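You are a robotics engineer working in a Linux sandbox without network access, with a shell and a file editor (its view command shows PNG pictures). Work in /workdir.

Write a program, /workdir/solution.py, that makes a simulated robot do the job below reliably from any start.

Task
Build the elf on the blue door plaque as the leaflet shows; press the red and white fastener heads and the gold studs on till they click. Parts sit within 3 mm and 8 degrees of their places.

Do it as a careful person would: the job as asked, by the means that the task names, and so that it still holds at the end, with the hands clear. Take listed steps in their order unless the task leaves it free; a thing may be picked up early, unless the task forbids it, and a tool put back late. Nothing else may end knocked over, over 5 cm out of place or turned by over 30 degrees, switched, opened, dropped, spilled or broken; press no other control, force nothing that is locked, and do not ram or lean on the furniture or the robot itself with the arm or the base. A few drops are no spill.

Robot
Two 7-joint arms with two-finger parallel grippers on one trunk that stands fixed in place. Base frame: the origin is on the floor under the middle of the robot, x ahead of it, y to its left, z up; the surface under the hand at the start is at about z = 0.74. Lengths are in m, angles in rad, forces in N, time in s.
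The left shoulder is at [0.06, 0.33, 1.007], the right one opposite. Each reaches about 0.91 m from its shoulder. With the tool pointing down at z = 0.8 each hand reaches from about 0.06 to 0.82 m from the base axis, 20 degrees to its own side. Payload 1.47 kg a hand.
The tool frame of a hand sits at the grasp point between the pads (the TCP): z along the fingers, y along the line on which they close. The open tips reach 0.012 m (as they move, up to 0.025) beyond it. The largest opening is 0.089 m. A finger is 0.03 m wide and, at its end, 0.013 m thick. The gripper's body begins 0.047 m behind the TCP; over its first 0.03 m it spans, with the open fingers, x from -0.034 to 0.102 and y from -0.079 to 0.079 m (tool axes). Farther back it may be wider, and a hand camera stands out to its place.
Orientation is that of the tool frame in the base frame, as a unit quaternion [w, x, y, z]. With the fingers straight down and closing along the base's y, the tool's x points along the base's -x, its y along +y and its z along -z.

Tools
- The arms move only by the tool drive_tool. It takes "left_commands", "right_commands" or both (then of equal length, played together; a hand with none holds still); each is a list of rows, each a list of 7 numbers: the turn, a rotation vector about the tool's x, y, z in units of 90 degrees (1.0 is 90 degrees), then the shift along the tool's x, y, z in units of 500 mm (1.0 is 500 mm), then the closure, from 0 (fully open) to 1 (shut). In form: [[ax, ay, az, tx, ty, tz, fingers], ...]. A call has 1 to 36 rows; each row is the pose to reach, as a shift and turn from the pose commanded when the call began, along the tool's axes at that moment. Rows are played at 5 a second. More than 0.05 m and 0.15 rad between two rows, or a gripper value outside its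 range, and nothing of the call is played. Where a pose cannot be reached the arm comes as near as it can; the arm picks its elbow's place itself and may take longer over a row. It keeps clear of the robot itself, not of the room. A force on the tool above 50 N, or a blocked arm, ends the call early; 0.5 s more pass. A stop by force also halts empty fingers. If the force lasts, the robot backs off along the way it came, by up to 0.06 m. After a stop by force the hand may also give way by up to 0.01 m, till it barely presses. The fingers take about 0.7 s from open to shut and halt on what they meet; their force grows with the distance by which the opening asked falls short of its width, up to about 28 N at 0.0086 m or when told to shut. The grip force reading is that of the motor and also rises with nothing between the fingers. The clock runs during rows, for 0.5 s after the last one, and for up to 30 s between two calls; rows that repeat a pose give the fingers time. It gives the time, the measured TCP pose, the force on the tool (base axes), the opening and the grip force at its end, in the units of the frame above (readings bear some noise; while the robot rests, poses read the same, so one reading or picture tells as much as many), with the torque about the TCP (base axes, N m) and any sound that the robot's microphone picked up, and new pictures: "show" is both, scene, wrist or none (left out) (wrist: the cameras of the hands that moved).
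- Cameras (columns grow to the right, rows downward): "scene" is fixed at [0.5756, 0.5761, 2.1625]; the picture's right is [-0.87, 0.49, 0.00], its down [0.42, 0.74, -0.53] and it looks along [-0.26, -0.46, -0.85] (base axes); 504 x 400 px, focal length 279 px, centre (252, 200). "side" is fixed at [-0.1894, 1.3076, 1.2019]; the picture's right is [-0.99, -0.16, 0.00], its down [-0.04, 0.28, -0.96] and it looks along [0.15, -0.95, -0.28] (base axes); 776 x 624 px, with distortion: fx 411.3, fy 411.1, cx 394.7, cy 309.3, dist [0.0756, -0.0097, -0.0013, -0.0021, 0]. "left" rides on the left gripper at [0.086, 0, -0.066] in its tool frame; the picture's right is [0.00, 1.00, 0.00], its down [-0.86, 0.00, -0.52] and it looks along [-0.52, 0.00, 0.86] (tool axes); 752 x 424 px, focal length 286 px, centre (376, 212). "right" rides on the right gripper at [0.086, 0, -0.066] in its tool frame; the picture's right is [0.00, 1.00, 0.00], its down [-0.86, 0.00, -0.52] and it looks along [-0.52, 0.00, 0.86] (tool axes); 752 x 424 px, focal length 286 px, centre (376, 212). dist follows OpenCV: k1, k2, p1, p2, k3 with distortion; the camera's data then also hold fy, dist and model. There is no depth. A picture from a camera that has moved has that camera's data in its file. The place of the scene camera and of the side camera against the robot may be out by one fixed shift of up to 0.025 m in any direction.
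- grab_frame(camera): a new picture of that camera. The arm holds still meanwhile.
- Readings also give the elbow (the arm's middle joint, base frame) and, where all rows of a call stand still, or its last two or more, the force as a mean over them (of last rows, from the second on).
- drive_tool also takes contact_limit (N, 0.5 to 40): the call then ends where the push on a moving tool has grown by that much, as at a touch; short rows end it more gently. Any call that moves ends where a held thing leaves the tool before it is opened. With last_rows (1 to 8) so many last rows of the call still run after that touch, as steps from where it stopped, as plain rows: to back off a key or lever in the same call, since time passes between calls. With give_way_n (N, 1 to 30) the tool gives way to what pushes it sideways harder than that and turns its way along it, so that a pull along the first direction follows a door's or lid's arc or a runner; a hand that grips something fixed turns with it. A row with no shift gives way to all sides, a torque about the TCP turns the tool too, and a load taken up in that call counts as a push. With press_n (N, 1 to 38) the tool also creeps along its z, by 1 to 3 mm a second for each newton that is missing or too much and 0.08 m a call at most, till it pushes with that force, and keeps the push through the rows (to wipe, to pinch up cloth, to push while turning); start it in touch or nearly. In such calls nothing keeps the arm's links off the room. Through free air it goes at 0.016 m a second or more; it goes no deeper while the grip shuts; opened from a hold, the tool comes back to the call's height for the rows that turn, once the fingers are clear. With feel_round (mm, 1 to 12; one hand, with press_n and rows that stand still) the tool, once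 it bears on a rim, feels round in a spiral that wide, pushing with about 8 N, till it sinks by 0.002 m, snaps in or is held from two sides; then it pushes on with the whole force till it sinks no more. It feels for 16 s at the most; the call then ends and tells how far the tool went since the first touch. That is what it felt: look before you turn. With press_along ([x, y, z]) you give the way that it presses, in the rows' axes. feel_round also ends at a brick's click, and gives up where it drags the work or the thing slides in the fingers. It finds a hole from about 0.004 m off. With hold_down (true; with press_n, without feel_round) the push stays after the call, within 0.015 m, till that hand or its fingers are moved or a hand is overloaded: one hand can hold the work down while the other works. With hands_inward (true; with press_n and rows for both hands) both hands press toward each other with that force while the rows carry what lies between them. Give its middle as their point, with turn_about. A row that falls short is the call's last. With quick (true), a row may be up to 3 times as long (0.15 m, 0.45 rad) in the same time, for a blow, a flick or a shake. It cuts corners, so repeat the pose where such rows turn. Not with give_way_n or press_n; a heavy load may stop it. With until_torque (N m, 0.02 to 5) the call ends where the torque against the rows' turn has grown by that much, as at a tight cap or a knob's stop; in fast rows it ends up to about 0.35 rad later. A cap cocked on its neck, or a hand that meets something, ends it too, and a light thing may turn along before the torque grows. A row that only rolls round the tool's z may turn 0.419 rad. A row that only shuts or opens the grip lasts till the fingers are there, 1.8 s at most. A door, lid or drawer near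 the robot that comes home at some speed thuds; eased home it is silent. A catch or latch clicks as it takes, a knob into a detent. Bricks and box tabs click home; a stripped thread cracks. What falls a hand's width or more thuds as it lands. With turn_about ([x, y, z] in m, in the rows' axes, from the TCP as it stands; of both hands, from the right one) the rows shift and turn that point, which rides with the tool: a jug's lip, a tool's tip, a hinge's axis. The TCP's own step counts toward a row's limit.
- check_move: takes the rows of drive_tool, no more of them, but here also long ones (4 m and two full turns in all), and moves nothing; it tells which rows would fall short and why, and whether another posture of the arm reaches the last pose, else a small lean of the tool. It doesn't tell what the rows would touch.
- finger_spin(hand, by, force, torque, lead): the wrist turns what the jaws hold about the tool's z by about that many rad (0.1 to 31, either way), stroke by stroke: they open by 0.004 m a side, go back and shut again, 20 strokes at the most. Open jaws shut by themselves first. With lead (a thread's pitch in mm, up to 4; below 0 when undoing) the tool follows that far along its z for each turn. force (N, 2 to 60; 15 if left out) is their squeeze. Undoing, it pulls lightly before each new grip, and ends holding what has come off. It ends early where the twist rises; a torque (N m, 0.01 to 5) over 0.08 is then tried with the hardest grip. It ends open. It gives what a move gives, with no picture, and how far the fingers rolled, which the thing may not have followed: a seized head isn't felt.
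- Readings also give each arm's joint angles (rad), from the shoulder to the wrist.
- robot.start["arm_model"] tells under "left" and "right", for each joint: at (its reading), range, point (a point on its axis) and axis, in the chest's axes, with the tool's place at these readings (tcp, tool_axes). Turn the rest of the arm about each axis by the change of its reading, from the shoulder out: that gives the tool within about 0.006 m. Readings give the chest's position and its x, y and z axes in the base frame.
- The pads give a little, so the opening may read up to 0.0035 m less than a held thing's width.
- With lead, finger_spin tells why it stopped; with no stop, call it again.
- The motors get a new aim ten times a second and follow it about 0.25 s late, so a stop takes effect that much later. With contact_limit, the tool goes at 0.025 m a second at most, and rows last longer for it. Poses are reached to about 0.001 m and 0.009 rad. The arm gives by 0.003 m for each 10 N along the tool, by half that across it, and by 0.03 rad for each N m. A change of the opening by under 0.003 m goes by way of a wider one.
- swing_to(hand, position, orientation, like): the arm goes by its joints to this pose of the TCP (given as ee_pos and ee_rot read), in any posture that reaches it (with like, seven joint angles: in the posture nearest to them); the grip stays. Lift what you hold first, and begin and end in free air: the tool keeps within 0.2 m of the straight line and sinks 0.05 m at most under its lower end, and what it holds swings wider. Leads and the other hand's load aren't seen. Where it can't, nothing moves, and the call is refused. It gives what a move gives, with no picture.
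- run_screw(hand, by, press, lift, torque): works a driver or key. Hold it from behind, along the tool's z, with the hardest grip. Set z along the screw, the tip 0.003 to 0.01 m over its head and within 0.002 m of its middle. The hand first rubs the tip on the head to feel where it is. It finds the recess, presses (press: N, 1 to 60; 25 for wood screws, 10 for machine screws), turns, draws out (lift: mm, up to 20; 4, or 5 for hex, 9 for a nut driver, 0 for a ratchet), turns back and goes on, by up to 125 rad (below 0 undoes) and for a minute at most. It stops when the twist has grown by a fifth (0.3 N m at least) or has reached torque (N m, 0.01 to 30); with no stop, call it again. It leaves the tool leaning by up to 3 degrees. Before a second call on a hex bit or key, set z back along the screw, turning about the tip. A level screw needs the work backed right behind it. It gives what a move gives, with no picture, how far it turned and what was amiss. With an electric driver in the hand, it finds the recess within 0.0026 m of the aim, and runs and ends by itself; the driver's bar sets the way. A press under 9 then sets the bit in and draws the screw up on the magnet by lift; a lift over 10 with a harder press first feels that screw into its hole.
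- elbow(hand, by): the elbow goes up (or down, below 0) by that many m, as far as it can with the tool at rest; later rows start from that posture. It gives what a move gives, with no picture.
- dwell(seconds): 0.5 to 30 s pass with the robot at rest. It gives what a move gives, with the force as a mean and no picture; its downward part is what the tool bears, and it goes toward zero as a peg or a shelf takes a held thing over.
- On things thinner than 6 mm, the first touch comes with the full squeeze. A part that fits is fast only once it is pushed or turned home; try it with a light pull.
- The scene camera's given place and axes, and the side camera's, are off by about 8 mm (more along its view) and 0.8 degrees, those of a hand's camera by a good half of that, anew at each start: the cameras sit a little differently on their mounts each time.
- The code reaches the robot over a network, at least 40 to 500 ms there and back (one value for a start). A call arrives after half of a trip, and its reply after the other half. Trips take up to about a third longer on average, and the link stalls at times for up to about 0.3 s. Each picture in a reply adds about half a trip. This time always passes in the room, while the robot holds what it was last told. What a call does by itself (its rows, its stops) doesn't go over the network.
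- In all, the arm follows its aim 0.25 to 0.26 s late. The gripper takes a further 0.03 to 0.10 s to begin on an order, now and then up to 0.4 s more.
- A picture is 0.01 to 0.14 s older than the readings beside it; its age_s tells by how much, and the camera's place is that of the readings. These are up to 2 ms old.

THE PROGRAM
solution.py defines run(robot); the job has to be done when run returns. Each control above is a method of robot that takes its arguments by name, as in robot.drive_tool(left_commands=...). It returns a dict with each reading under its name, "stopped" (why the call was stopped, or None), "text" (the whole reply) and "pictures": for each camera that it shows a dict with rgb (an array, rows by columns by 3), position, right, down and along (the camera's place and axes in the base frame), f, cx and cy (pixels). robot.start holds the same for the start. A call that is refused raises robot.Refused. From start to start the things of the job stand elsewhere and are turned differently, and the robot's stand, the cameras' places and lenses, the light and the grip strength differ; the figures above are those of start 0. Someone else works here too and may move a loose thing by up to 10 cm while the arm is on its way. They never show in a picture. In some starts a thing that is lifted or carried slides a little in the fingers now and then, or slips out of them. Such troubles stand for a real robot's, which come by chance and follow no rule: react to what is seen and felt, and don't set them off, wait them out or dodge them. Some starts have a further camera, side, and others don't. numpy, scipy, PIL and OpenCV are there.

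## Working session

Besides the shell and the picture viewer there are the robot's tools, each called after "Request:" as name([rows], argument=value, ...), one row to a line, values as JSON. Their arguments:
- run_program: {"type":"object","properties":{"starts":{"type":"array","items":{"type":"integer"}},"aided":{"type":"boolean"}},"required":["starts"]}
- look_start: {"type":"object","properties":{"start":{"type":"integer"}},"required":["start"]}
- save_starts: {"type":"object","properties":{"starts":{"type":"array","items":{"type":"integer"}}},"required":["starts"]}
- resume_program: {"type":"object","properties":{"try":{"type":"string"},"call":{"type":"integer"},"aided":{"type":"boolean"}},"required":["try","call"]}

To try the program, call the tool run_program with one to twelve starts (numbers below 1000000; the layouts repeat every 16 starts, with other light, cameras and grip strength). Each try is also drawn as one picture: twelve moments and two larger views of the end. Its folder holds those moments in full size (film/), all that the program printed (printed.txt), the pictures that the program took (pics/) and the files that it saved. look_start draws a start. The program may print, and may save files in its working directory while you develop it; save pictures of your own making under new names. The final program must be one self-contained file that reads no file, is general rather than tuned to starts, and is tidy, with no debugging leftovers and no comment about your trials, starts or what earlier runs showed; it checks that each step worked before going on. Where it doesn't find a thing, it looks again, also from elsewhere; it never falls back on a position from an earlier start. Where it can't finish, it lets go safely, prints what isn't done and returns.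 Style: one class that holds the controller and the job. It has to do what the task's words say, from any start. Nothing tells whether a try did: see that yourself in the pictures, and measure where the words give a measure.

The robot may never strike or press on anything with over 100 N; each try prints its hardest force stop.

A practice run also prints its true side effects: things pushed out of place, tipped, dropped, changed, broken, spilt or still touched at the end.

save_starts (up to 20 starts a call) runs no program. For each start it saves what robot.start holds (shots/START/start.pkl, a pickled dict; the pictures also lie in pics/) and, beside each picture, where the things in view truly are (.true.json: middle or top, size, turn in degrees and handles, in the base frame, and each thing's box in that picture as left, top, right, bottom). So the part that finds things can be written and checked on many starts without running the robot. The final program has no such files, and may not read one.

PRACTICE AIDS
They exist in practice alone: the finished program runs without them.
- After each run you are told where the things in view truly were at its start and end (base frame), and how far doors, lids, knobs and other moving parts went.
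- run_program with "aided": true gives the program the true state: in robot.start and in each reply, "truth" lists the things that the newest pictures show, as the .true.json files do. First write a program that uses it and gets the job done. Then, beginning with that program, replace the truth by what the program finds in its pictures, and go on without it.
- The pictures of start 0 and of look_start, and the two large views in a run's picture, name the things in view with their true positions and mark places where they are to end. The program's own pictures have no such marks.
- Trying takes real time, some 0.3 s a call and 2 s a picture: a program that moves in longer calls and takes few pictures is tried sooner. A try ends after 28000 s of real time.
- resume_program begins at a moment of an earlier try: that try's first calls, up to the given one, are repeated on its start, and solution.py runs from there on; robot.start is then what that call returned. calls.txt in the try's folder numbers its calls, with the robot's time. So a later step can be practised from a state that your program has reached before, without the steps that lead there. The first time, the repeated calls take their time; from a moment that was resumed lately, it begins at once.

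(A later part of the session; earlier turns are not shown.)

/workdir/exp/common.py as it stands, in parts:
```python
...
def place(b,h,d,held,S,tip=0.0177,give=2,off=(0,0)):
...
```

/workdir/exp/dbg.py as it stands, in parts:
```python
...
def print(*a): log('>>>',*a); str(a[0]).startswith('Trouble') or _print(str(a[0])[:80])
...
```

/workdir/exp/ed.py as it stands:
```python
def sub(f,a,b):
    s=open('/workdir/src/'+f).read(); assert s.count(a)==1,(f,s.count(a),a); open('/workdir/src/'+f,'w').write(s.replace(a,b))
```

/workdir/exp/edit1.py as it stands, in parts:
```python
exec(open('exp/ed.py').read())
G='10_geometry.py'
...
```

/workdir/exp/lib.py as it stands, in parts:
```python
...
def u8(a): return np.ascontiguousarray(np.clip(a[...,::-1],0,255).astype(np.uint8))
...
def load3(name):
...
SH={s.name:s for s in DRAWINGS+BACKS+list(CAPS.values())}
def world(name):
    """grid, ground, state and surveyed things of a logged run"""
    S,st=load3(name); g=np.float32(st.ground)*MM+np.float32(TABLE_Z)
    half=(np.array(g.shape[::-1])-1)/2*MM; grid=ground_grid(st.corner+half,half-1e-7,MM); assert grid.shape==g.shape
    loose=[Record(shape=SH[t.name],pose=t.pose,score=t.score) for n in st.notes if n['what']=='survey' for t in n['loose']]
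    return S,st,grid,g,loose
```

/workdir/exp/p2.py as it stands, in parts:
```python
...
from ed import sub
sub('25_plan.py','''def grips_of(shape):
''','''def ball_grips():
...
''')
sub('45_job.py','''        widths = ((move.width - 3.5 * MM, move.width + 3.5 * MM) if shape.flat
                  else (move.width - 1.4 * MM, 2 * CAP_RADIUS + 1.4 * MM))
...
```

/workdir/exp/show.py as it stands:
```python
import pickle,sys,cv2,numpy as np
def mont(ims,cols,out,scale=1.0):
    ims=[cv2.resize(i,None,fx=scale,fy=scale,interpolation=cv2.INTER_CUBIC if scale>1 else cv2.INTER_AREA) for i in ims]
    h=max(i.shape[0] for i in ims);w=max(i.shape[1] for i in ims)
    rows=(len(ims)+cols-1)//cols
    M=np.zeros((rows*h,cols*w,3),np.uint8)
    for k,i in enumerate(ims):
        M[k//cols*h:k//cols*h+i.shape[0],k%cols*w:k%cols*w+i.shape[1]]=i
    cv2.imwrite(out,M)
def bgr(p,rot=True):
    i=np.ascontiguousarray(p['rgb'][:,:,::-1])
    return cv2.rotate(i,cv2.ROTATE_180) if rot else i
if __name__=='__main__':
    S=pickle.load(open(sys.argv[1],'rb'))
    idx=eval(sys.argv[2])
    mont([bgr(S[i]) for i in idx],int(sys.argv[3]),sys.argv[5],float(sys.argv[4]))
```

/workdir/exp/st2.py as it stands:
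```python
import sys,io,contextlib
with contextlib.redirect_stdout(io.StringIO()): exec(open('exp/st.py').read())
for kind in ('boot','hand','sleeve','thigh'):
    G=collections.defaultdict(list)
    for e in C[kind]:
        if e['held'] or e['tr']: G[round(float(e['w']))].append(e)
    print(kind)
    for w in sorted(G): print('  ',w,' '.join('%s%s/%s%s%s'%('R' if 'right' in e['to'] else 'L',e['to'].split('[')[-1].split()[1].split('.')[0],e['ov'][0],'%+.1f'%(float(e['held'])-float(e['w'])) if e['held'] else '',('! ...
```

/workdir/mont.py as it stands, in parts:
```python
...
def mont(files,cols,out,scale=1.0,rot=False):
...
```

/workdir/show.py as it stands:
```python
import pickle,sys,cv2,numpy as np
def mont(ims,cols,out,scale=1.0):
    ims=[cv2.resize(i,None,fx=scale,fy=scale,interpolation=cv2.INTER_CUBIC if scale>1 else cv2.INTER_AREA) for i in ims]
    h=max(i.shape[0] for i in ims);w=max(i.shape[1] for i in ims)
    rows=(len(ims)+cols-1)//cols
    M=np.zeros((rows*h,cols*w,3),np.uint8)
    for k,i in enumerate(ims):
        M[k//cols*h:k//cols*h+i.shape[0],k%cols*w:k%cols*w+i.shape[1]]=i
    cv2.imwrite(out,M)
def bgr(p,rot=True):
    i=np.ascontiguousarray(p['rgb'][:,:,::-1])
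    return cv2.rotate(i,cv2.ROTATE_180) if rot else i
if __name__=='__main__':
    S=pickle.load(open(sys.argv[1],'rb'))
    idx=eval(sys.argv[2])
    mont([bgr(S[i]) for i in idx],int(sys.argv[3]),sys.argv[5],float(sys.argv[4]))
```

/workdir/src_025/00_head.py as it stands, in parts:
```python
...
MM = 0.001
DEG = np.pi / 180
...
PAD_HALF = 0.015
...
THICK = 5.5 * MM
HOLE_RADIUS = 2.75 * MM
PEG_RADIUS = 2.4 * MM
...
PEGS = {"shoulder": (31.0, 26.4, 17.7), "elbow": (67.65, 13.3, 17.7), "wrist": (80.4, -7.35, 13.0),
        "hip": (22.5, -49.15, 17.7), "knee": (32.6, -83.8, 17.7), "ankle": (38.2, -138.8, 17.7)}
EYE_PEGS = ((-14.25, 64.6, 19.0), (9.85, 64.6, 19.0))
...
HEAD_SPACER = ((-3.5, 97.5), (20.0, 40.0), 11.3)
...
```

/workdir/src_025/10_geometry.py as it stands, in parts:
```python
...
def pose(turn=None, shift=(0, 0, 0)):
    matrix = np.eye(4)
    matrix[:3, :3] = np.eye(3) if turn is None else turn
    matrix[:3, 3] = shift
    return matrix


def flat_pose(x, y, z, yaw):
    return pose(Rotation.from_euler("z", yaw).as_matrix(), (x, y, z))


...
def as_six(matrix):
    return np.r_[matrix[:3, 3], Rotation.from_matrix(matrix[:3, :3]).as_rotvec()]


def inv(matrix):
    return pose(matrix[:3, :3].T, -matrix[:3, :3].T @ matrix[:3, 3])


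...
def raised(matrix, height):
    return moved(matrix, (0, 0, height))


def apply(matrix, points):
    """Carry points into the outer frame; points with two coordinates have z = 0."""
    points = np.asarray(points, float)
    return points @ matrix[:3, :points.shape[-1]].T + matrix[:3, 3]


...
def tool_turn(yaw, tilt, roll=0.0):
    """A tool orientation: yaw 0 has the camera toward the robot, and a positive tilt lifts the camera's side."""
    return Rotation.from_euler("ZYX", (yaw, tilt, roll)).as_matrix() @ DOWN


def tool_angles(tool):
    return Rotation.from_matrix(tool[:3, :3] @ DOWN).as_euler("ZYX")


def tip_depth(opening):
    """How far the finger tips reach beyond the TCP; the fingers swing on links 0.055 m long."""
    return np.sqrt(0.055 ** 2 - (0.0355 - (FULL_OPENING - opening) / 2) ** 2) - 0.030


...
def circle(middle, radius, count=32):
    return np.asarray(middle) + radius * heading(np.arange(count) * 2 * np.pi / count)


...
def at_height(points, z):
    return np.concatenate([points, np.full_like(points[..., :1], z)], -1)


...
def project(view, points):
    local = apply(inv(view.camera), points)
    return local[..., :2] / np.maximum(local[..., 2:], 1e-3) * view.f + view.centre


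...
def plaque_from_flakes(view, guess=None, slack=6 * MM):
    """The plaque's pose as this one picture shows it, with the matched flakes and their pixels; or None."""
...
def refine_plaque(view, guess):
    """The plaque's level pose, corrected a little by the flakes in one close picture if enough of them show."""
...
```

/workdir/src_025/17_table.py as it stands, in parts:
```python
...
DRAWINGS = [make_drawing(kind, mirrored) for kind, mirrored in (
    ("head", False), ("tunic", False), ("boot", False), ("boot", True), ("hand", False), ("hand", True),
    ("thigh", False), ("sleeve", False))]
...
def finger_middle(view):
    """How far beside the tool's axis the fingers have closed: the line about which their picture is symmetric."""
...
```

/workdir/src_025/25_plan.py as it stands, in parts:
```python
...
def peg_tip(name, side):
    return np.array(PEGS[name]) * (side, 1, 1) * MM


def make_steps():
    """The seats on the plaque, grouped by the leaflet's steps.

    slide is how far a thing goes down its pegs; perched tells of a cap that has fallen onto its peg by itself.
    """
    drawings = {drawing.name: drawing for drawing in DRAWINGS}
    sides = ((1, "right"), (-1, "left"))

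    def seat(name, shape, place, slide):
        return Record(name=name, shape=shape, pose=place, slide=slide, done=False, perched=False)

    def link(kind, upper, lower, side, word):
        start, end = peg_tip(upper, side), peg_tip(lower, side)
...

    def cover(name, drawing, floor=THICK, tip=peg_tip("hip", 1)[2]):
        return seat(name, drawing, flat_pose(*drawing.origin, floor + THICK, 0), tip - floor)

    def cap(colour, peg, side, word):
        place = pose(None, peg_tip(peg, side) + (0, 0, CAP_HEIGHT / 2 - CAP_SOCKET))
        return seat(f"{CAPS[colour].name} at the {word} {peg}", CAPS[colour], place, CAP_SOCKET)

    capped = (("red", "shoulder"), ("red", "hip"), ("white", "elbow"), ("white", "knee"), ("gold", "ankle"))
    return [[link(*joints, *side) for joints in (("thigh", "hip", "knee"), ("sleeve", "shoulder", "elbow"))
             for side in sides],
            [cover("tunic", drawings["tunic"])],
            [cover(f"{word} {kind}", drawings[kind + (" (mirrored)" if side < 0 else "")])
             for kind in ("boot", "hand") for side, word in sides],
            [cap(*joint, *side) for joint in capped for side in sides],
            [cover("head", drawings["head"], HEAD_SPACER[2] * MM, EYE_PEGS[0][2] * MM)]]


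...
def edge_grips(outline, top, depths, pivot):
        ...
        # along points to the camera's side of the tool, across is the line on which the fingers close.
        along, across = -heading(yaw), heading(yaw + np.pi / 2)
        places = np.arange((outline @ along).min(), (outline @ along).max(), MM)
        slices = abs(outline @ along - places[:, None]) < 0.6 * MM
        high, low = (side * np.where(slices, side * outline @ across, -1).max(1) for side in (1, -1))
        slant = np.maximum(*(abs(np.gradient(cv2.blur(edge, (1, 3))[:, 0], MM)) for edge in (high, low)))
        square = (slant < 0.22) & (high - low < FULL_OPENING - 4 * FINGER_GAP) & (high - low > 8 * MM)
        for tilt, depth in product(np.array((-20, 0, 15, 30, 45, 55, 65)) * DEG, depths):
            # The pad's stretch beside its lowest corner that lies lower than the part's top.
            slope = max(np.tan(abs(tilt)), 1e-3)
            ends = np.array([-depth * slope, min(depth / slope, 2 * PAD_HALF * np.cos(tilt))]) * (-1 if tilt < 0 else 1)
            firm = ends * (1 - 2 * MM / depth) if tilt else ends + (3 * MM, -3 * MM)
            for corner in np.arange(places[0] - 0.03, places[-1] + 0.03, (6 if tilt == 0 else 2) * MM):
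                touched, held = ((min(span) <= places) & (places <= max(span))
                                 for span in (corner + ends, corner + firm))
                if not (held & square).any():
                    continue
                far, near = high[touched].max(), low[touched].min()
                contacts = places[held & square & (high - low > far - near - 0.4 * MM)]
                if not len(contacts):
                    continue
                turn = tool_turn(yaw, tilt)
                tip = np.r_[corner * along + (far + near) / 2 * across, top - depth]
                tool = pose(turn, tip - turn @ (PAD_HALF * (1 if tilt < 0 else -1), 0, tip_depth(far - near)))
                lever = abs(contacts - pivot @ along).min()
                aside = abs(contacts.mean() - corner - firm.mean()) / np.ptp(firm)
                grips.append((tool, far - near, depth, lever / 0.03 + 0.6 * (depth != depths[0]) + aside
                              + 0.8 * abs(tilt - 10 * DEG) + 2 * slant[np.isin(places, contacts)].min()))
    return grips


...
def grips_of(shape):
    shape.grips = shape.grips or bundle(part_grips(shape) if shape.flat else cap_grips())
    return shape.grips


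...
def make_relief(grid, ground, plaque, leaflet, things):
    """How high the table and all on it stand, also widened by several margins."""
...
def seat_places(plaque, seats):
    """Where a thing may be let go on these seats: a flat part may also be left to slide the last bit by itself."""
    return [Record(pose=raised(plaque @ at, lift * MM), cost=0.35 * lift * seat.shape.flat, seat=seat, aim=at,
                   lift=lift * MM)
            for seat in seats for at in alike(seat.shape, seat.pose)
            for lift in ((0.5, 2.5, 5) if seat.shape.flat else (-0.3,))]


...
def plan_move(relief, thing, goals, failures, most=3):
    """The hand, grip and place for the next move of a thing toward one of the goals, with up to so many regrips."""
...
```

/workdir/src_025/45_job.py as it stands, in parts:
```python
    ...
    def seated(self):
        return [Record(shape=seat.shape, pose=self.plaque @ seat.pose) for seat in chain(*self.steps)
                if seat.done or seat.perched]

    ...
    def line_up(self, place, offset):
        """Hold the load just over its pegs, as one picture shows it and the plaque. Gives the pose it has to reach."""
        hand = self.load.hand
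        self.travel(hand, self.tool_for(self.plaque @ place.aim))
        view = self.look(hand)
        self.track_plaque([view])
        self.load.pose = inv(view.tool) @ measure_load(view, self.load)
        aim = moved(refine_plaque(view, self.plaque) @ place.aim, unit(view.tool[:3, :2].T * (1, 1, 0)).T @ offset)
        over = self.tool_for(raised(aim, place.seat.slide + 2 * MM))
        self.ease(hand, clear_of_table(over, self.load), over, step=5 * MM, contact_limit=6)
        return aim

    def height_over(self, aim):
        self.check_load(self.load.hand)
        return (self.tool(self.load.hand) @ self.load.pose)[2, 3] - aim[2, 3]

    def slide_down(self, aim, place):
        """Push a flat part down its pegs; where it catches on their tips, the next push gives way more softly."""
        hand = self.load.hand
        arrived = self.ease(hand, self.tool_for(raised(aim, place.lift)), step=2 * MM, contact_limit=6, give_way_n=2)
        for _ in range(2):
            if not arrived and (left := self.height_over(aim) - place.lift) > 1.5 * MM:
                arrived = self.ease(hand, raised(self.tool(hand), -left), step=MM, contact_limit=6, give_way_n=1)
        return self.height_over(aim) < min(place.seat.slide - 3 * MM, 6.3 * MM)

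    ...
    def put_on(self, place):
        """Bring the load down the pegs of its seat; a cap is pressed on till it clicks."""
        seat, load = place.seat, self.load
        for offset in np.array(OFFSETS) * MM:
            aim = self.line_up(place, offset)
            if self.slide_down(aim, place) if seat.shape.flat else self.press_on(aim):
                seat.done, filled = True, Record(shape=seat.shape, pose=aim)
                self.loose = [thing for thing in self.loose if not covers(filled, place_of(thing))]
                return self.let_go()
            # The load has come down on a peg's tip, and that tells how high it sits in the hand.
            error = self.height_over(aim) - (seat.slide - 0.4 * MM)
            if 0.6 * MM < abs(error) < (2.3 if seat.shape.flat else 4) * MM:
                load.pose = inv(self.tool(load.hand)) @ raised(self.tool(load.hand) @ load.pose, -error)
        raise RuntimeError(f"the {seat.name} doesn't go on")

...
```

```bash
cd /workdir; cat exp/vn.py; cat > exp/hv.py <<'E'
exec(open('exp/lib.py').read())
ims=[]
for a in sys.argv[1:]:
    run,n=a.split(':'); n=int(n); S,st=load3(run); k=[k for k in st.notes if k['what']=='load' and k['n']==n][0]; sh=SH[k['name']]; v=S[n-1]
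    im=cv2.resize(u8(v.rgb**.7*5.3),None,fx=3,fy=3,interpolation=cv2.INTER_CUBIC); P=lambda p:np.int32((project(v,p)*3+1)*16)
    cv2.polylines(im,[P(apply(k['fit'],sh.outline))],True,(255,0,0),1,cv2.LINE_AA,4)
    for h in sh.holes: cv2.polylines(im,[P(apply(k['fit'],circle(h,HOLE_RADIUS)))],True,(255,255,0),1,cv2.LINE_AA,4)
    pl=refine_plaque(v,st.plaque); seen=plaque_from_flakes(v,pl)
    for name in PEGS:
        for s in(-1,1): t=peg_tip(name,s); cv2.polylines(im,[P(apply(pl,at_height(circle(t[:2],PEG_RADIUS),t[2])))],True,(0,255,255),1,cv2.LINE_AA,4)
    if seen:
        print(a,len(seen.pixels),'finger',finger_middle(v)*1e3,as_six(inv(v.tool)@k['fit'])[:3]*1e3)
        for p in seen.pixels: cv2.circle(im,tuple(np.int32(p*3+1)),6,(255,0,255))
    c=np.int32(project(v,apply(k['fit'],np.r_[sh.middle,0]))*3); ims.append(im[max(c[1]-330,0):c[1]+200,c[0]-370:c[0]+370])
mont(ims,2,'v/a.png')
E
./py exp/hv.py 025_start118:22 025_start120:30 025_start123:22 025_start123:27
```

```text
# vn.py run what size scale cols [shot numbers]
exec(open('exp/lib.py').read())
run=sys.argv[1]; S,st=load3(int(run) if run.isdigit() else run); what=sys.argv[2].split(','); r=int(sys.argv[3]); sc=float(sys.argv[4]); only=list(map(int,sys.argv[6:])); ims=[]
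for k in st.notes:
    if k['what'] not in what or (only and k['n'] not in only): continue
    sh=SH[k['name']]
    if not only and sh.flat!=(r>45): continue
    for i in ([k['n']-2,k['n']-1] if k['what'] in('cap','sits') else [k['n']-1]):
        v=S[i]; P=k['pose']; u=np.int32(project(v,apply(P,sh.middle))+.5); big=cv2.copyMakeBorder(u8(v.rgb**.7*5.3),200,200,200,200,0)
        im=cv2.resize(big[u[1]-r+200:u[1]+r+200,u[0]-r+200:u[0]+r+200],None,fx=sc,fy=sc,interpolation=cv2.INTER_CUBIC)
        for Q,col in((P,(255,0,0)),(k.get('fit'),(0,255,255))):
            if Q is None: continue
            H=project(v,apply(Q,sh.points[::2])) if sh.flat else cv2.convexHull(np.float32(project(v,apply(Q,sh.bottom))))[:,0]
            for q in (H-u+r+.5)*sc-.5: cv2.circle(im,tuple(np.int32(q+.5)),1 if not sh.flat else 0,col,-1)
        cv2.putText(im,'%d %s'%(k['n'],k['what']),(1,12),0,.45,(0,255,0)); ims.append(im)
mont(ims,int(sys.argv[5]),'v/a.png'); print(len(ims))
025_start118:22 32 finger -0.30000000000000004 [-8.16 -0.3  22.17]
025_start120:30 36 finger -0.8 [-8.31 -0.71 22.18]
025_start123:22 37 finger -0.6000000000000001 [-2.62 -1.37 16.24]
025_start123:27 42 finger -1.3000000000000003 [ 0.7  -1.39 13.11]
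```

View /workdir/v/a.png

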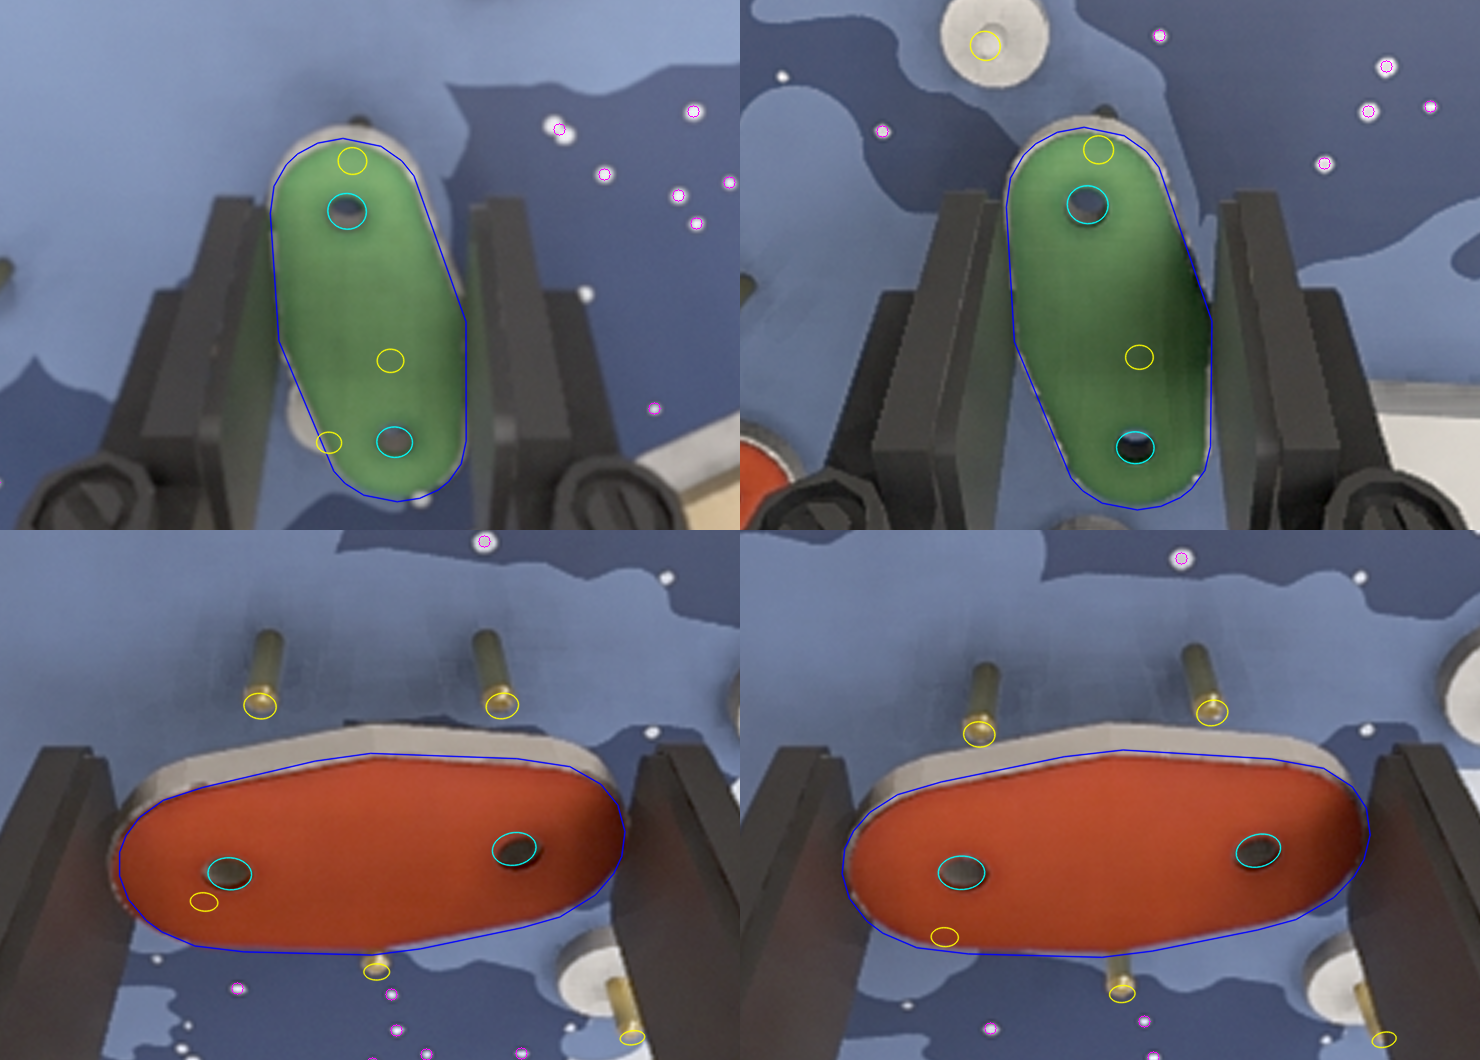

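```bash
cd /workdir; python3 - <<'E'
exec(open('exp/ed.py').read())
sub('25_plan.py','''    slide is how far a thing goes down its pegs; perched tells of a cap that has fallen onto its peg by itself.
''','''    slides are how far a thing goes down its pegs; perched tells of a cap that has fallen onto its peg by itself.
''')
sub('25_plan.py','''    def seat(name, shape, place, slide):
        return Record(name=name, shape=shape, pose=place, slide=slide, done=False, perched=False)
''','''    def seat(name, shape, place, *slides):
        return Record(name=name, shape=shape, pose=place, slides=slides, done=False, perched=False)
''')
sub('25_plan.py','''    def cover(name, drawing, floor=THICK, tip=peg_tip("hip", 1)[2]):
        return seat(name, drawing, flat_pose(*drawing.origin, floor + THICK, 0), tip - floor)
''','''    def cover(name, drawing, pegs, floor=THICK):
        return seat(name, drawing, flat_pose(*drawing.origin, floor + THICK, 0), *(peg[2] * MM - floor for peg in pegs))
''')
sub('25_plan.py','''            [cover("tunic", drawings["tunic"])],
            [cover(f"{word} {kind}", drawings[kind + (" (mirrored)" if side < 0 else "")])
             for kind in ("boot", "hand") for side, word in sides],''','''            [cover("tunic", drawings["tunic"], (PEGS["shoulder"], PEGS["hip"]))],
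            [cover(f"{word} {kind}", drawings[kind + (" (mirrored)" if side < 0 else "")], (PEGS[upper], PEGS[lower]))
             for kind, upper, lower in (("boot", "knee", "ankle"), ("hand", "elbow", "wrist")) for side, word in sides],''')
sub('25_plan.py','''HEAD_SPACER[2] * MM, EYE_PEGS[0][2] * MM)]]''','''EYE_PEGS, HEAD_SPACER[2] * MM)]]''')
sub('45_job.py','place.seat.slide + 2 * MM','max(place.seat.slides) + 2 * MM')
sub('45_job.py','min(place.seat.slide - 3 * MM, 6.3 * MM)','min(max(place.seat.slides) - 3 * MM, 6.3 * MM)')
sub('45_job.py','''            error = self.height_over(aim) - (seat.slide - 0.4 * MM)
            if 0.6 * MM < abs(error) < (2.3 if seat.shape.flat else 4) * MM:''','''            error = min((self.height_over(aim) - slide + 0.4 * MM for slide in seat.slides), key=abs)
            if 0.6 * MM < abs(error) < 4 * MM:''')
E
grep -n "\.slide\b" src/*.py exp/dbg.py exp/e_*.py | head; cat > exp/t1.py <<'E'
exec(open('exp/lib.py').read())
for s in chain(*make_steps()): print(s.name[:12],np.array(s.slides)*1e3,end='; ')
E
./py exp/t1.py; echo;  f(){ awk -F'[[|]' -v a=$2 -v b=$3 '$2>=a && $2<=b' runs/025_start$1/log.txt | cut -c1-150; echo; }; f 127 135 149
```

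```text
exp/e_ins.py:5:        def A(aim): b.ease(h,b.tool_for(raised(aim,P.seat.slide-7.5*MM)),step=2*MM,contact_limit=6,give_way_n=2)
exp/e_ins.py:9:                left=b.height_over(aim)-(P.seat.slide-7.5*MM)
exp/e_ins.py:11:        def Bs(aim): b.ease(h,b.tool_for(raised(aim,P.seat.slide-7.5*MM)),step=.6*MM,contact_limit=6,give_way_n=1)
exp/e_ins.py:21:                out.append('%s %4.1f (%4.1f %4.1f) F%.0f'%(f.__name__,(P.seat.slide-b.height_over(aim))*1e3,*(d*1e3),np.linalg.norm(b.force(h)-f0)))
exp/e_ins.py:22:                b.ease(h,raised(b.tool(h),P.seat.slide+4*MM-b.height_over(aim)),step=3*MM,give_way_n=2,rest=0)
right thigh [17.7]; left thigh [17.7]; right sleeve [17.7]; left sleeve [17.7]; tunic [12.2 12.2]; right boot [12.2 12.2]; left boot [12.2 12.2]; right hand [12.2  7.5]; left hand [12.2  7.5]; red fastener [6.2]; red fastener [6.2]; red fastener [6.2]; red fastener [6.2]; white fasten [6.2]; white fasten [6.2]; white fasten [6.2]; white fasten [6.2]; gold stud at [6.2]; gold stud at [6.2]; head [7.7 7.7]; 
[135|1515]  load 0.79 [-0.2  0.1 -0.2] [-0. -0.  0.]
[135|1515]  plaque [ 0.3 -1.2  0.  -0.3]
[135|1522]   drive [1, 6] err [ 0.4 -0.1  2.5] w 14.5 stopped in row 13 (left hand): the force on the tool changed by as much as was asked; the comman
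[137|1535]  plaque None
[137|1535] inspect head 0.98 [896.3 532.4 752.4] slope 8
[137|1535] PLAN head left 4.9 w 12.0 ov 9.0 [171.6  57.7   5. ] -> head [-118.4   65.     0. ] lift 0.5
[138|1541]  last 0.99 [-0.2  0.5  0.1] [-0.2  0.3  0. ]
[138|1548]   squeeze 7.0 -> 7.6 F 0 dt 1.5 dz 0.9 [0.8 0.4]  [ 0.7  0.7 -0.3]
[138|1550]   squeeze 19.0 -> 18.3 F 0 dt 1.5 dz 0.9 [0.8 0.4]  [ 0.2 -1.1 -0.2]
[138|1550] >>> Trouble: the fingers have no proper hold of the head.
[140|1557]  plaque None
[140|1557] round [896.7 532.6 752.6] hea0.99
[142|1564]  plaque None
[142|1564] inspect head 0.98 [897.7 531.6 752.3] slope 7
[142|1564] PLAN head left 11.4 w 12.0 ov 9.0 [-156.7   57.9   -5. ] -> rest [754.7 357.5 760.8] 0 [-110.   65.    0.] 
[143|1597]  last 0.98 [-0.2  0.1  0. ] [-0.2  0.1 -0. ]
[143|1604]   squeeze 7.0 -> 12.7 F 14 dt 1.4 dz 0.6 [0.5 0.6]  [ 0.8  0.  -0.6]
[143|1606]   squeeze 0.0 -> 12.7 F 28 dt 1.6 dz 0.6 [0.5 0.6]  [ 0.  -0.1 -0.3]
[143|1609]  held w 12.7 [-0.3  0.   0.5]
[143|1617]   squeeze 19.7 -> 19.2 F 0 dt 1.6 dz 0.6 [0.5 0.6]  [-0.1 -0.1  0.1]
[145|1626]  plaque [-0.2 -0.8  0.1 -0.4]
[145|1626] inspect head 0.97 [724.6 370.3 759.5] slope 0
[145|1626] PLAN head left 0.7 w 12.0 ov 9.0 [-120.2   14.7    0. ] -> head [-88.4  15.    0. ] lift 0.5
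[146|1631]  last 0.96 [-0.3 -0.   0.1] [-0.2 -0.   0.2]
[146|1639]   squeeze 7.0 -> 12.4 F 13 dt 1.6 dz -0.0 [ 0.4 -0.1]  [-0.1  0.  -0.5]
[146|1640]   squeeze 0.0 -> 12.4 F 28 dt 1.4 dz -0.0 [ 0.4 -0.1]  [-0.4 -0.8  0.4]
[146|1643]  held w 12.4 [-0.3  0.  -0. ]
[147|1646]  load 0.86 [ 0.4 -0.1  0.1] [ 0.2 -0.1  0.2]
[147|1646]  plaque [-0.2 -1.3 -0.2 -0.4]
[147|1651]   drive [2, 6] err [0.1 0.2 5.4] w 12.4 stopped in row 6 (left hand): the force on the tool changed by as much as was asked; the commanded 
[147|1653]   drive [1, 6] err [-0.3  0.2 -0.5] w 12.4  
[149|1664]  plaque [-0.4 -1.5 -0.1 -0.4]
[149|1664]  sits head True 0.98 [ 0.3 -0.7 -1.  -0.1  0.1 -0.6]
[149|1673] SWING left [ 1.5  0.3 -2.   2.1  0.3  1.2 -0.3] [-0.4 -0.1  0.   2.1 -0.   1.1  0. ] [461.9 499.5 979.4]
[149|1674] >>> The elf is built.
[149|1674] cpu 356
```

```bash
cd /workdir; cat > exp/t1.py <<'E'
exec(open('exp/lib.py').read())
S,st=load3('025_start127'); ims=[]
for n in (138,143):
    k=[k for k in st.notes if k['what']=='last' and k['n']==n][0]; sh=SH['head']; v=S[n-1]; T=raised(v.tool,-.055)
    top=apply(inv(T)@k['fit'],np.r_[sh.knob.middle,sh.knob.height]); bot=apply(inv(T)@k['fit'],np.r_[sh.knob.middle,0])
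    print(top*1e3,bot*1e3,tip_depth(.012)*1e3,[t for t in v.truth if 'head' in t['name'] and 'fast' not in t['name']])
    im=u8(v.rgb**.7*5.3); im=cv2.resize(im,None,fx=2,fy=2,interpolation=cv2.INTER_CUBIC)
    for z in (0,sh.knob.height): cv2.polylines(im,[np.int32((project(v,apply(k['fit'],at_height(sh.knob.outline,z)))*2+.5)*16)],True,(0,255,0),1,cv2.LINE_AA,4)
    ims.append(im[250:,400:1100])
mont(ims,2,'v/a.png')
E
./py exp/t1.py
```

```text
[-5.68 -0.28 25.03] [-17.01  -0.33  30.31] 24.918120870983927 [{'name': 'elf head', 'centre': [0.897, 0.526, 0.757], 'size': [0.129, 0.134, 0.018], 'yaw': 18.0, 'tilt': 8, 'foot_top_z': [0.738, 0.776]}]
[-7.1  -0.14 20.17] [-18.43  -0.1   25.46] 24.918120870983927 [{'name': 'elf head', 'centre': [0.899, 0.526, 0.757], 'size': [0.129, 0.134, 0.018], 'yaw': 19.0, 'tilt': 8, 'foot_top_z': [0.738, 0.776]}]
```

View /workdir/v/a.png

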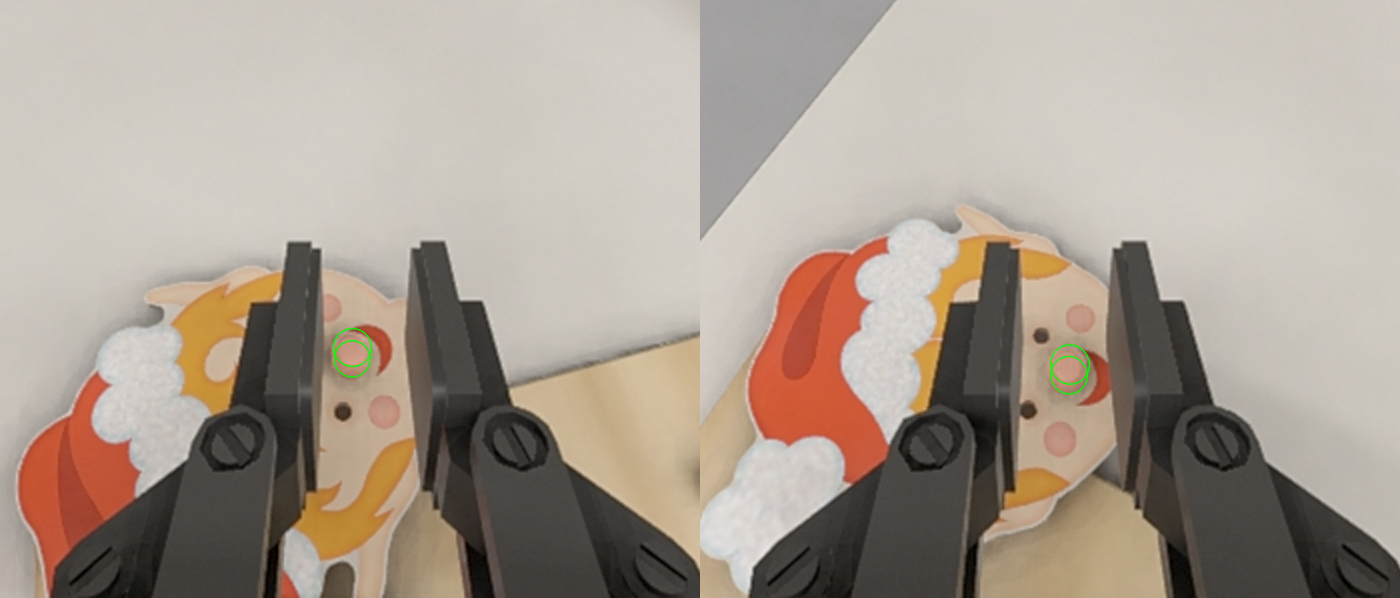

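```bash
cd /workdir; cat > exp/ep2.py <<'E'
exec(open('exp/lib.py').read())
import collections
out={}
for d in sorted(glob.glob('runs/025*/state.pkl')+glob.glob('runs/021*/state.pkl')):
    S,st,grid,g,loose=world(d.split('/')[1]); steps=make_steps(); seated=[]
    if 'PLAQUE MOVED' in open(d[:-9]+'log.txt').read(): continue
    for seats in steps:
        for seat in seats:
            if seat.shape.flat:
                c=[t for t in loose if t.shape is seat.shape]
                if not c: continue
                t=max(c,key=lambda t:t.score); loose=[x for x in loose if x is not t]
                R=make_relief(grid,g,st.plaque,st.leaflet,seated+loose); m=plan_move(R,t,seat_places(st.plaque,[seat]),[])
                out[d[5:-10],seat.name]=(m.cost,m.width,m.overlap,tool_angles(m.grip)[1]/DEG,bool(m.place.seat))
            seated.append(Record(shape=seat.shape,pose=st.plaque@seat.pose))
        if not seats[0].shape.flat: loose=[t for t in loose if t.shape.flat]
pickle.dump(out,open(sys.argv[1],'wb'))
K=collections.defaultdict(list)
for (r,n),v in out.items(): K[n.split()[-1]].append(v)
for k,v in K.items(): v=np.array(v); print(k,len(v),'cost %.2f max %.1f regrips %d'%(v[:,0].mean(),v[:,0].max(),(v[:,4]==0).sum()),'shallow',(v[:,2]<.004).sum(),dict(collections.Counter('%.0f/%.0f'%(a*1e3,t) for a,t in v[:,[1,3]]).most_common(6)))
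print([len(grips_of(d).tools) for d in DRAWINGS])
E
T=500 ./py exp/ep2.py /tmp/a.pkl; python3 - <<'E'
exec(open('exp/ed.py').read())
sub('25_plan.py','''            # The pad's stretch beside its lowest corner that lies lower than the part's top.
            slope = max(np.tan(abs(tilt)), 1e-3)
            ends = np.array([-depth * slope, min(depth / slope, 2 * PAD_HALF * np.cos(tilt))]) * (-1 if tilt < 0 else 1)
            firm = ends * (1 - 2 * MM / depth) if tilt else ends + (3 * MM, -3 * MM)
            for corner in np.arange(places[0] - 0.03, places[-1] + 0.03, (6 if tilt == 0 else 2) * MM):
                touched, held = ((min(span) <= places) & (places <= max(span))
                                 for span in (corner + ends, corner + firm))
                if not (held & square).any():
                    continue
                far, near = high[touched].max(), low[touched].min()
                contacts = places[held & square & (high - low > far - near - 0.4 * MM)]
                if not len(contacts):
                    continue
                turn = tool_turn(yaw, tilt)
                tip = np.r_[corner * along + (far + near) / 2 * across, top - depth]
                tool = pose(turn, tip - turn @ (PAD_HALF * (1 if tilt < 0 else -1), 0, tip_depth(far - near)))
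                lever = abs(contacts - pivot @ along).min()
                aside = abs(contacts.mean() - corner - firm.mean()) / np.ptp(firm)
                grips.append((tool, far - near, depth, lever / 0.03 + 0.6 * (depth != depths[0]) + aside
                              + 0.8 * abs(tilt - 10 * DEG) + 2 * slant[np.isin(places, contacts)].min()))
''','''            turn, way = tool_turn(yaw, tilt), -1 if tilt < 0 else 1
            for corner in np.arange(places[0] - 0.03, places[-1] + 0.03, (6 if tilt == 0 else 1.5) * MM):
                # How far the part's top edge lies inside the pad's rim, with the pad's lowest corner at this place.
                from_end = depth * np.cos(tilt) - (places - corner) * np.sin(tilt)
                from_side = way * (depth * np.sin(tilt) + (places - corner) * np.cos(tilt))
                inside = np.minimum(from_end, PAD_HALF - abs(from_side - PAD_HALF))
                if not (held := square & (inside > 1.7 * MM)).any():
                    continue
                far, near = high[inside > 0].max(), low[inside > 0].min()
                if not (held := held & (high - low > far - near - 0.4 * MM)).any():
                    continue
                tip = np.r_[corner * along + (far + near) / 2 * across, top - depth]
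                tool = pose(turn, tip - turn @ (-way * PAD_HALF, 0, tip_depth(far - near)))
                costs = (abs(places - pivot @ along) / 0.03 + 3 * slant + 0.6 * np.clip(3.5 - inside / MM, 0, None)
                         + abs(from_side - PAD_HALF) / 0.05)
                grips.append((tool, far - near, depth, costs[held].min() + 0.8 * abs(tilt - 10 * DEG)))
''')
E
T=500 ./py exp/ep2.py /tmp/b.pkl
```

```text
thigh 18 cost 2.50 max 6.2 regrips 1 shallow 6 {'34/0': 3, '64/15': 3, '64/45': 2, '34/-20': 2, '34/15': 2, '34/30': 2}
sleeve 18 cost 2.36 max 5.8 regrips 2 shallow 5 {'28/15': 7, '28/45': 3, '28/0': 3, '61/30': 2, '28/-20': 1, '61/15': 1}
tunic 9 cost 3.27 max 10.1 regrips 2 shallow 0 {'14/0': 3, '14/15': 2, '14/55': 1, '14/45': 1, '14/30': 1, '18/15': 1}
boot 18 cost 2.89 max 6.6 regrips 1 shallow 4 {'36/0': 5, '58/45': 2, '36/45': 2, '41/15': 1, '58/15': 1, '43/30': 1}
hand 17 cost 3.71 max 7.7 regrips 0 shallow 11 {'30/15': 6, '72/45': 3, '28/15': 1, '49/30': 1, '26/30': 1, '30/30': 1}
head 9 cost 2.84 max 9.3 regrips 1 shallow 0 {'12/30': 3, '12/15': 2, '12/65': 2, '12/45': 1, '12/55': 1}
[4383, 708, 1255, 1255, 913, 911, 630, 623]
thigh 18 cost 2.79 max 7.0 regrips 1 shallow 5 {'34/0': 4, '64/0': 3, '64/15': 3, '64/45': 2, '34/-20': 2, '34/15': 2}
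sleeve 18 cost 2.58 max 6.8 regrips 1 shallow 6 {'28/15': 7, '28/45': 3, '28/0': 3, '61/30': 2, '61/15': 2, '28/30': 1}
tunic 9 cost 3.29 max 10.3 regrips 2 shallow 0 {'14/0': 3, '14/15': 2, '18/15': 2, '14/45': 1, '14/30': 1}
boot 18 cost 3.23 max 7.8 regrips 1 shallow 7 {'36/0': 7, '36/30': 2, '42/15': 1, '58/0': 1, '58/15': 1, '21/45': 1}
hand 17 cost 4.17 max 8.5 regrips 0 shallow 14 {'72/30': 3, '30/15': 3, '27/15': 2, '27/0': 1, '28/15': 1, '72/-20': 1}
head 9 cost 3.62 max 11.3 regrips 2 shallow 0 {'12/15': 3, '12/30': 2, '12/65': 2, '12/45': 2}
[5575, 892, 1470, 1468, 1054, 1054, 635, 622]
```

```bash
cd /workdir; sed -i 's/0.6 \* np.clip(3.5 - inside/0.8 * np.clip(3.5 - inside/' src/25_plan.py; T=500 ./py exp/ep2.py /tmp/b.pkl; ./py exp/st2.py 025 | cut -c1-300; f(){ awk -F'[[|]' -v a=$2 -v b=$3 '$2>=a && $2<=b' runs/025_start$1/log.txt | cut -c1-150; echo; }; f 127 54 55; f 123 64 65; f 118 48 49
```

```text
thigh 18 cost 2.85 max 7.2 regrips 1 shallow 3 {'34/0': 4, '64/0': 3, '34/15': 3, '64/15': 3, '34/-20': 2, '34/30': 2}
sleeve 18 cost 2.68 max 6.9 regrips 1 shallow 6 {'28/15': 7, '28/45': 3, '28/0': 3, '61/30': 2, '61/15': 2, '28/30': 1}
tunic 9 cost 3.29 max 10.3 regrips 2 shallow 0 {'14/0': 3, '14/15': 2, '18/15': 2, '14/45': 1, '14/30': 1}
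boot 18 cost 3.33 max 8.0 regrips 1 shallow 6 {'36/0': 7, '36/30': 2, '42/15': 1, '58/0': 1, '58/15': 1, '21/45': 1}
hand 17 cost 4.38 max 8.8 regrips 0 shallow 11 {'27/0': 2, '30/15': 2, '72/30': 2, '27/15': 2, '72/45': 1, '28/15': 1}
head 9 cost 3.62 max 11.3 regrips 2 shallow 0 {'12/15': 3, '12/30': 2, '12/65': 2, '12/45': 2}
[5575, 892, 1470, 1468, 1054, 1054, 635, 622]
boot
   36 L0/4+0.8 R0/4+1.0 L0/4+0.7 R45/4-0.5 L15/4+0.7!S L15/4+0.5 R45/4+1.1 R0/4+0.9 L0/4+0.3 L0/3+1.0 R55/4+1.0 L30/4+0.7 R30/4+0.9
   40 L30/4+0.9
   42 L30/4+0.5 L30/4!S R45/4-0.5
   58 R30/4+0.2x2 L45/4+0.3
hand
   27 R30/3+0.1 L30/3+0.7x2
   28 L15/4+0.7
   30 R15/3+0.4 L15/4-0.4 L15/3+0.5 R15/3+0.2 R30/3+0.3 R30/3+0.5 L15/4!H R55/4!H
   34 R15/4-0.5 L15/4+0.3
   45 R45/4-0.1
   46 L15/4-1.2 L-20/4-0.4
   72 L45/4+0.2 L45/3-0.3 R45/3-0.3
sleeve
   28 R-20/4+0.4 L15/4-0.1 R45/4+0.4 L0/4+0.5 R15/4+0.1x5 L0/4+0.4 R15/4+0.2 L15/4+0.1x5 L0/4+0.5 R15/4+0.2 L15/4+0.5 R30/3+0.3 R15/4+0.4 L15/4+0.2
   61 L30/3-0.6 R30/3+0.5 L15/4-0.3 L0/4+0.2
thigh
   34 R-20/4+0.5 L0/4+0.6 R0/4+0.9 R15/4+0.6 R15/4+0.7 R15/4+0.3 R30/4-0.4 L30/4+0.2
   63 R15/3+0.1
   64 L45/4+0.4 L30/4+0.7 L15/4+0.4 L45/4+0.8 L45/4+0.5 R0/4+1.0x6 L15/4+0.9 L15/4+0.8
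[54|481]  plaque [-0.3 -0.7 -0.2  0. ]
[54|481] inspect hand 0.96 [ 534.6 -219.4  749.4] slope 10
[54|481] PLAN hand left 2.6 w 29.7 ov 4.4 [ 67.1  51.9 -15.6] -> right hand [-148.4   55.     0. ] lift 0.5
[55|487]  last 0.98 [0.1 0.1 0.1] [ 0.1  0.1 -0. ]
[55|495]   drive [] err [0.1 0.1 1. ] w 25.5 stopped in row 2 (left hand): the held thing left the tool; the commanded pose is now the measured one 
[55|495]   squeeze 24.7 -> 25.5 F 4 dt 1.9 dz 0.5 [-0.   0.2]  [ 0.  -0.2  1. ]
[55|496]   squeeze 36.7 -> 36.4 F 0 dt 1.5 dz 0.5 [-0.   0.2]  [ 0.  -0.1 -0.3]
[55|496] >>> Trouble: the fingers have no proper hold of the hand.

[64|559]  plaque None
[64|559] inspect hand (mirrored) 0.92 [544.3 364.1 759.3] slope 2
[64|559] PLAN hand (mirrored) left 2.9 w 29.9 ov 4.4 [93.6 15.7  1.4] -> left hand [150.1  15.    0. ] lift 0.5
[65|568]  last 0.97 [0.3 0.4 0.1] [0.3 0.2 0.5]
[65|574]   squeeze 24.9 -> 27.0 F 4 dt 1.3 dz -0.2 [ 0.1 -0.3]  [ 0.6 -0.1  0.4]
[65|576]   squeeze 0.0 -> 25.9 F 24 dt 1.4 dz -0.2 [ 0.1 -0.3]  [-0.1 -0.6  2.4]
[65|577]   squeeze 36.9 -> 37.2 F 0 dt 1.4 dz -0.2 [ 0.1 -0.3]  [ 0.3 -0.2 -0.2]
[65|577] >>> Trouble: the fingers have no proper hold of the hand (mirrored).
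[65|587] SWING left [-1.8  0.5  1.7  2.3 -0.8  0.8  0.4] [-0.4 -0.1  0.2  2.4  0.1  0.6 -0.2] [520.6 413.2 909.7]

[48|422]  plaque [-0.2 -1.6 -0.  -0. ]
[48|422] inspect boot (mirrored) 0.99 [646.2 244.4 760.4] slope 0
[48|422] PLAN boot (mirrored) left 1.8 w 41.5 ov 4.4 [67.  29.6  0.3] -> left boot [-151.3   30.     0. ] lift 0.5
[49|429]  last 0.99 [ 0.2 -0.3 -0. ] [ 0.2 -0.3 -0.1]
[49|436]   squeeze 36.5 -> 41.7 F 18 dt 1.5 dz 0.8 [ 0.1 -0.4]  [-0.1 -0.5  1.8]
[49|437]   squeeze 0.0 -> 41.7 F 28 dt 1.3 dz 0.8 [ 0.1 -0.4]  [-0.3 -0.4  2.2]
[49|439]   drive [10] err [-2.2 -1.  -7.5] w 0.2 stopped in row 3 (left hand): the held thing left the tool; the commanded pose is now the measured on
[49|439] >>> Trouble: the boot (mirrored) slipped out of the fingers.
```

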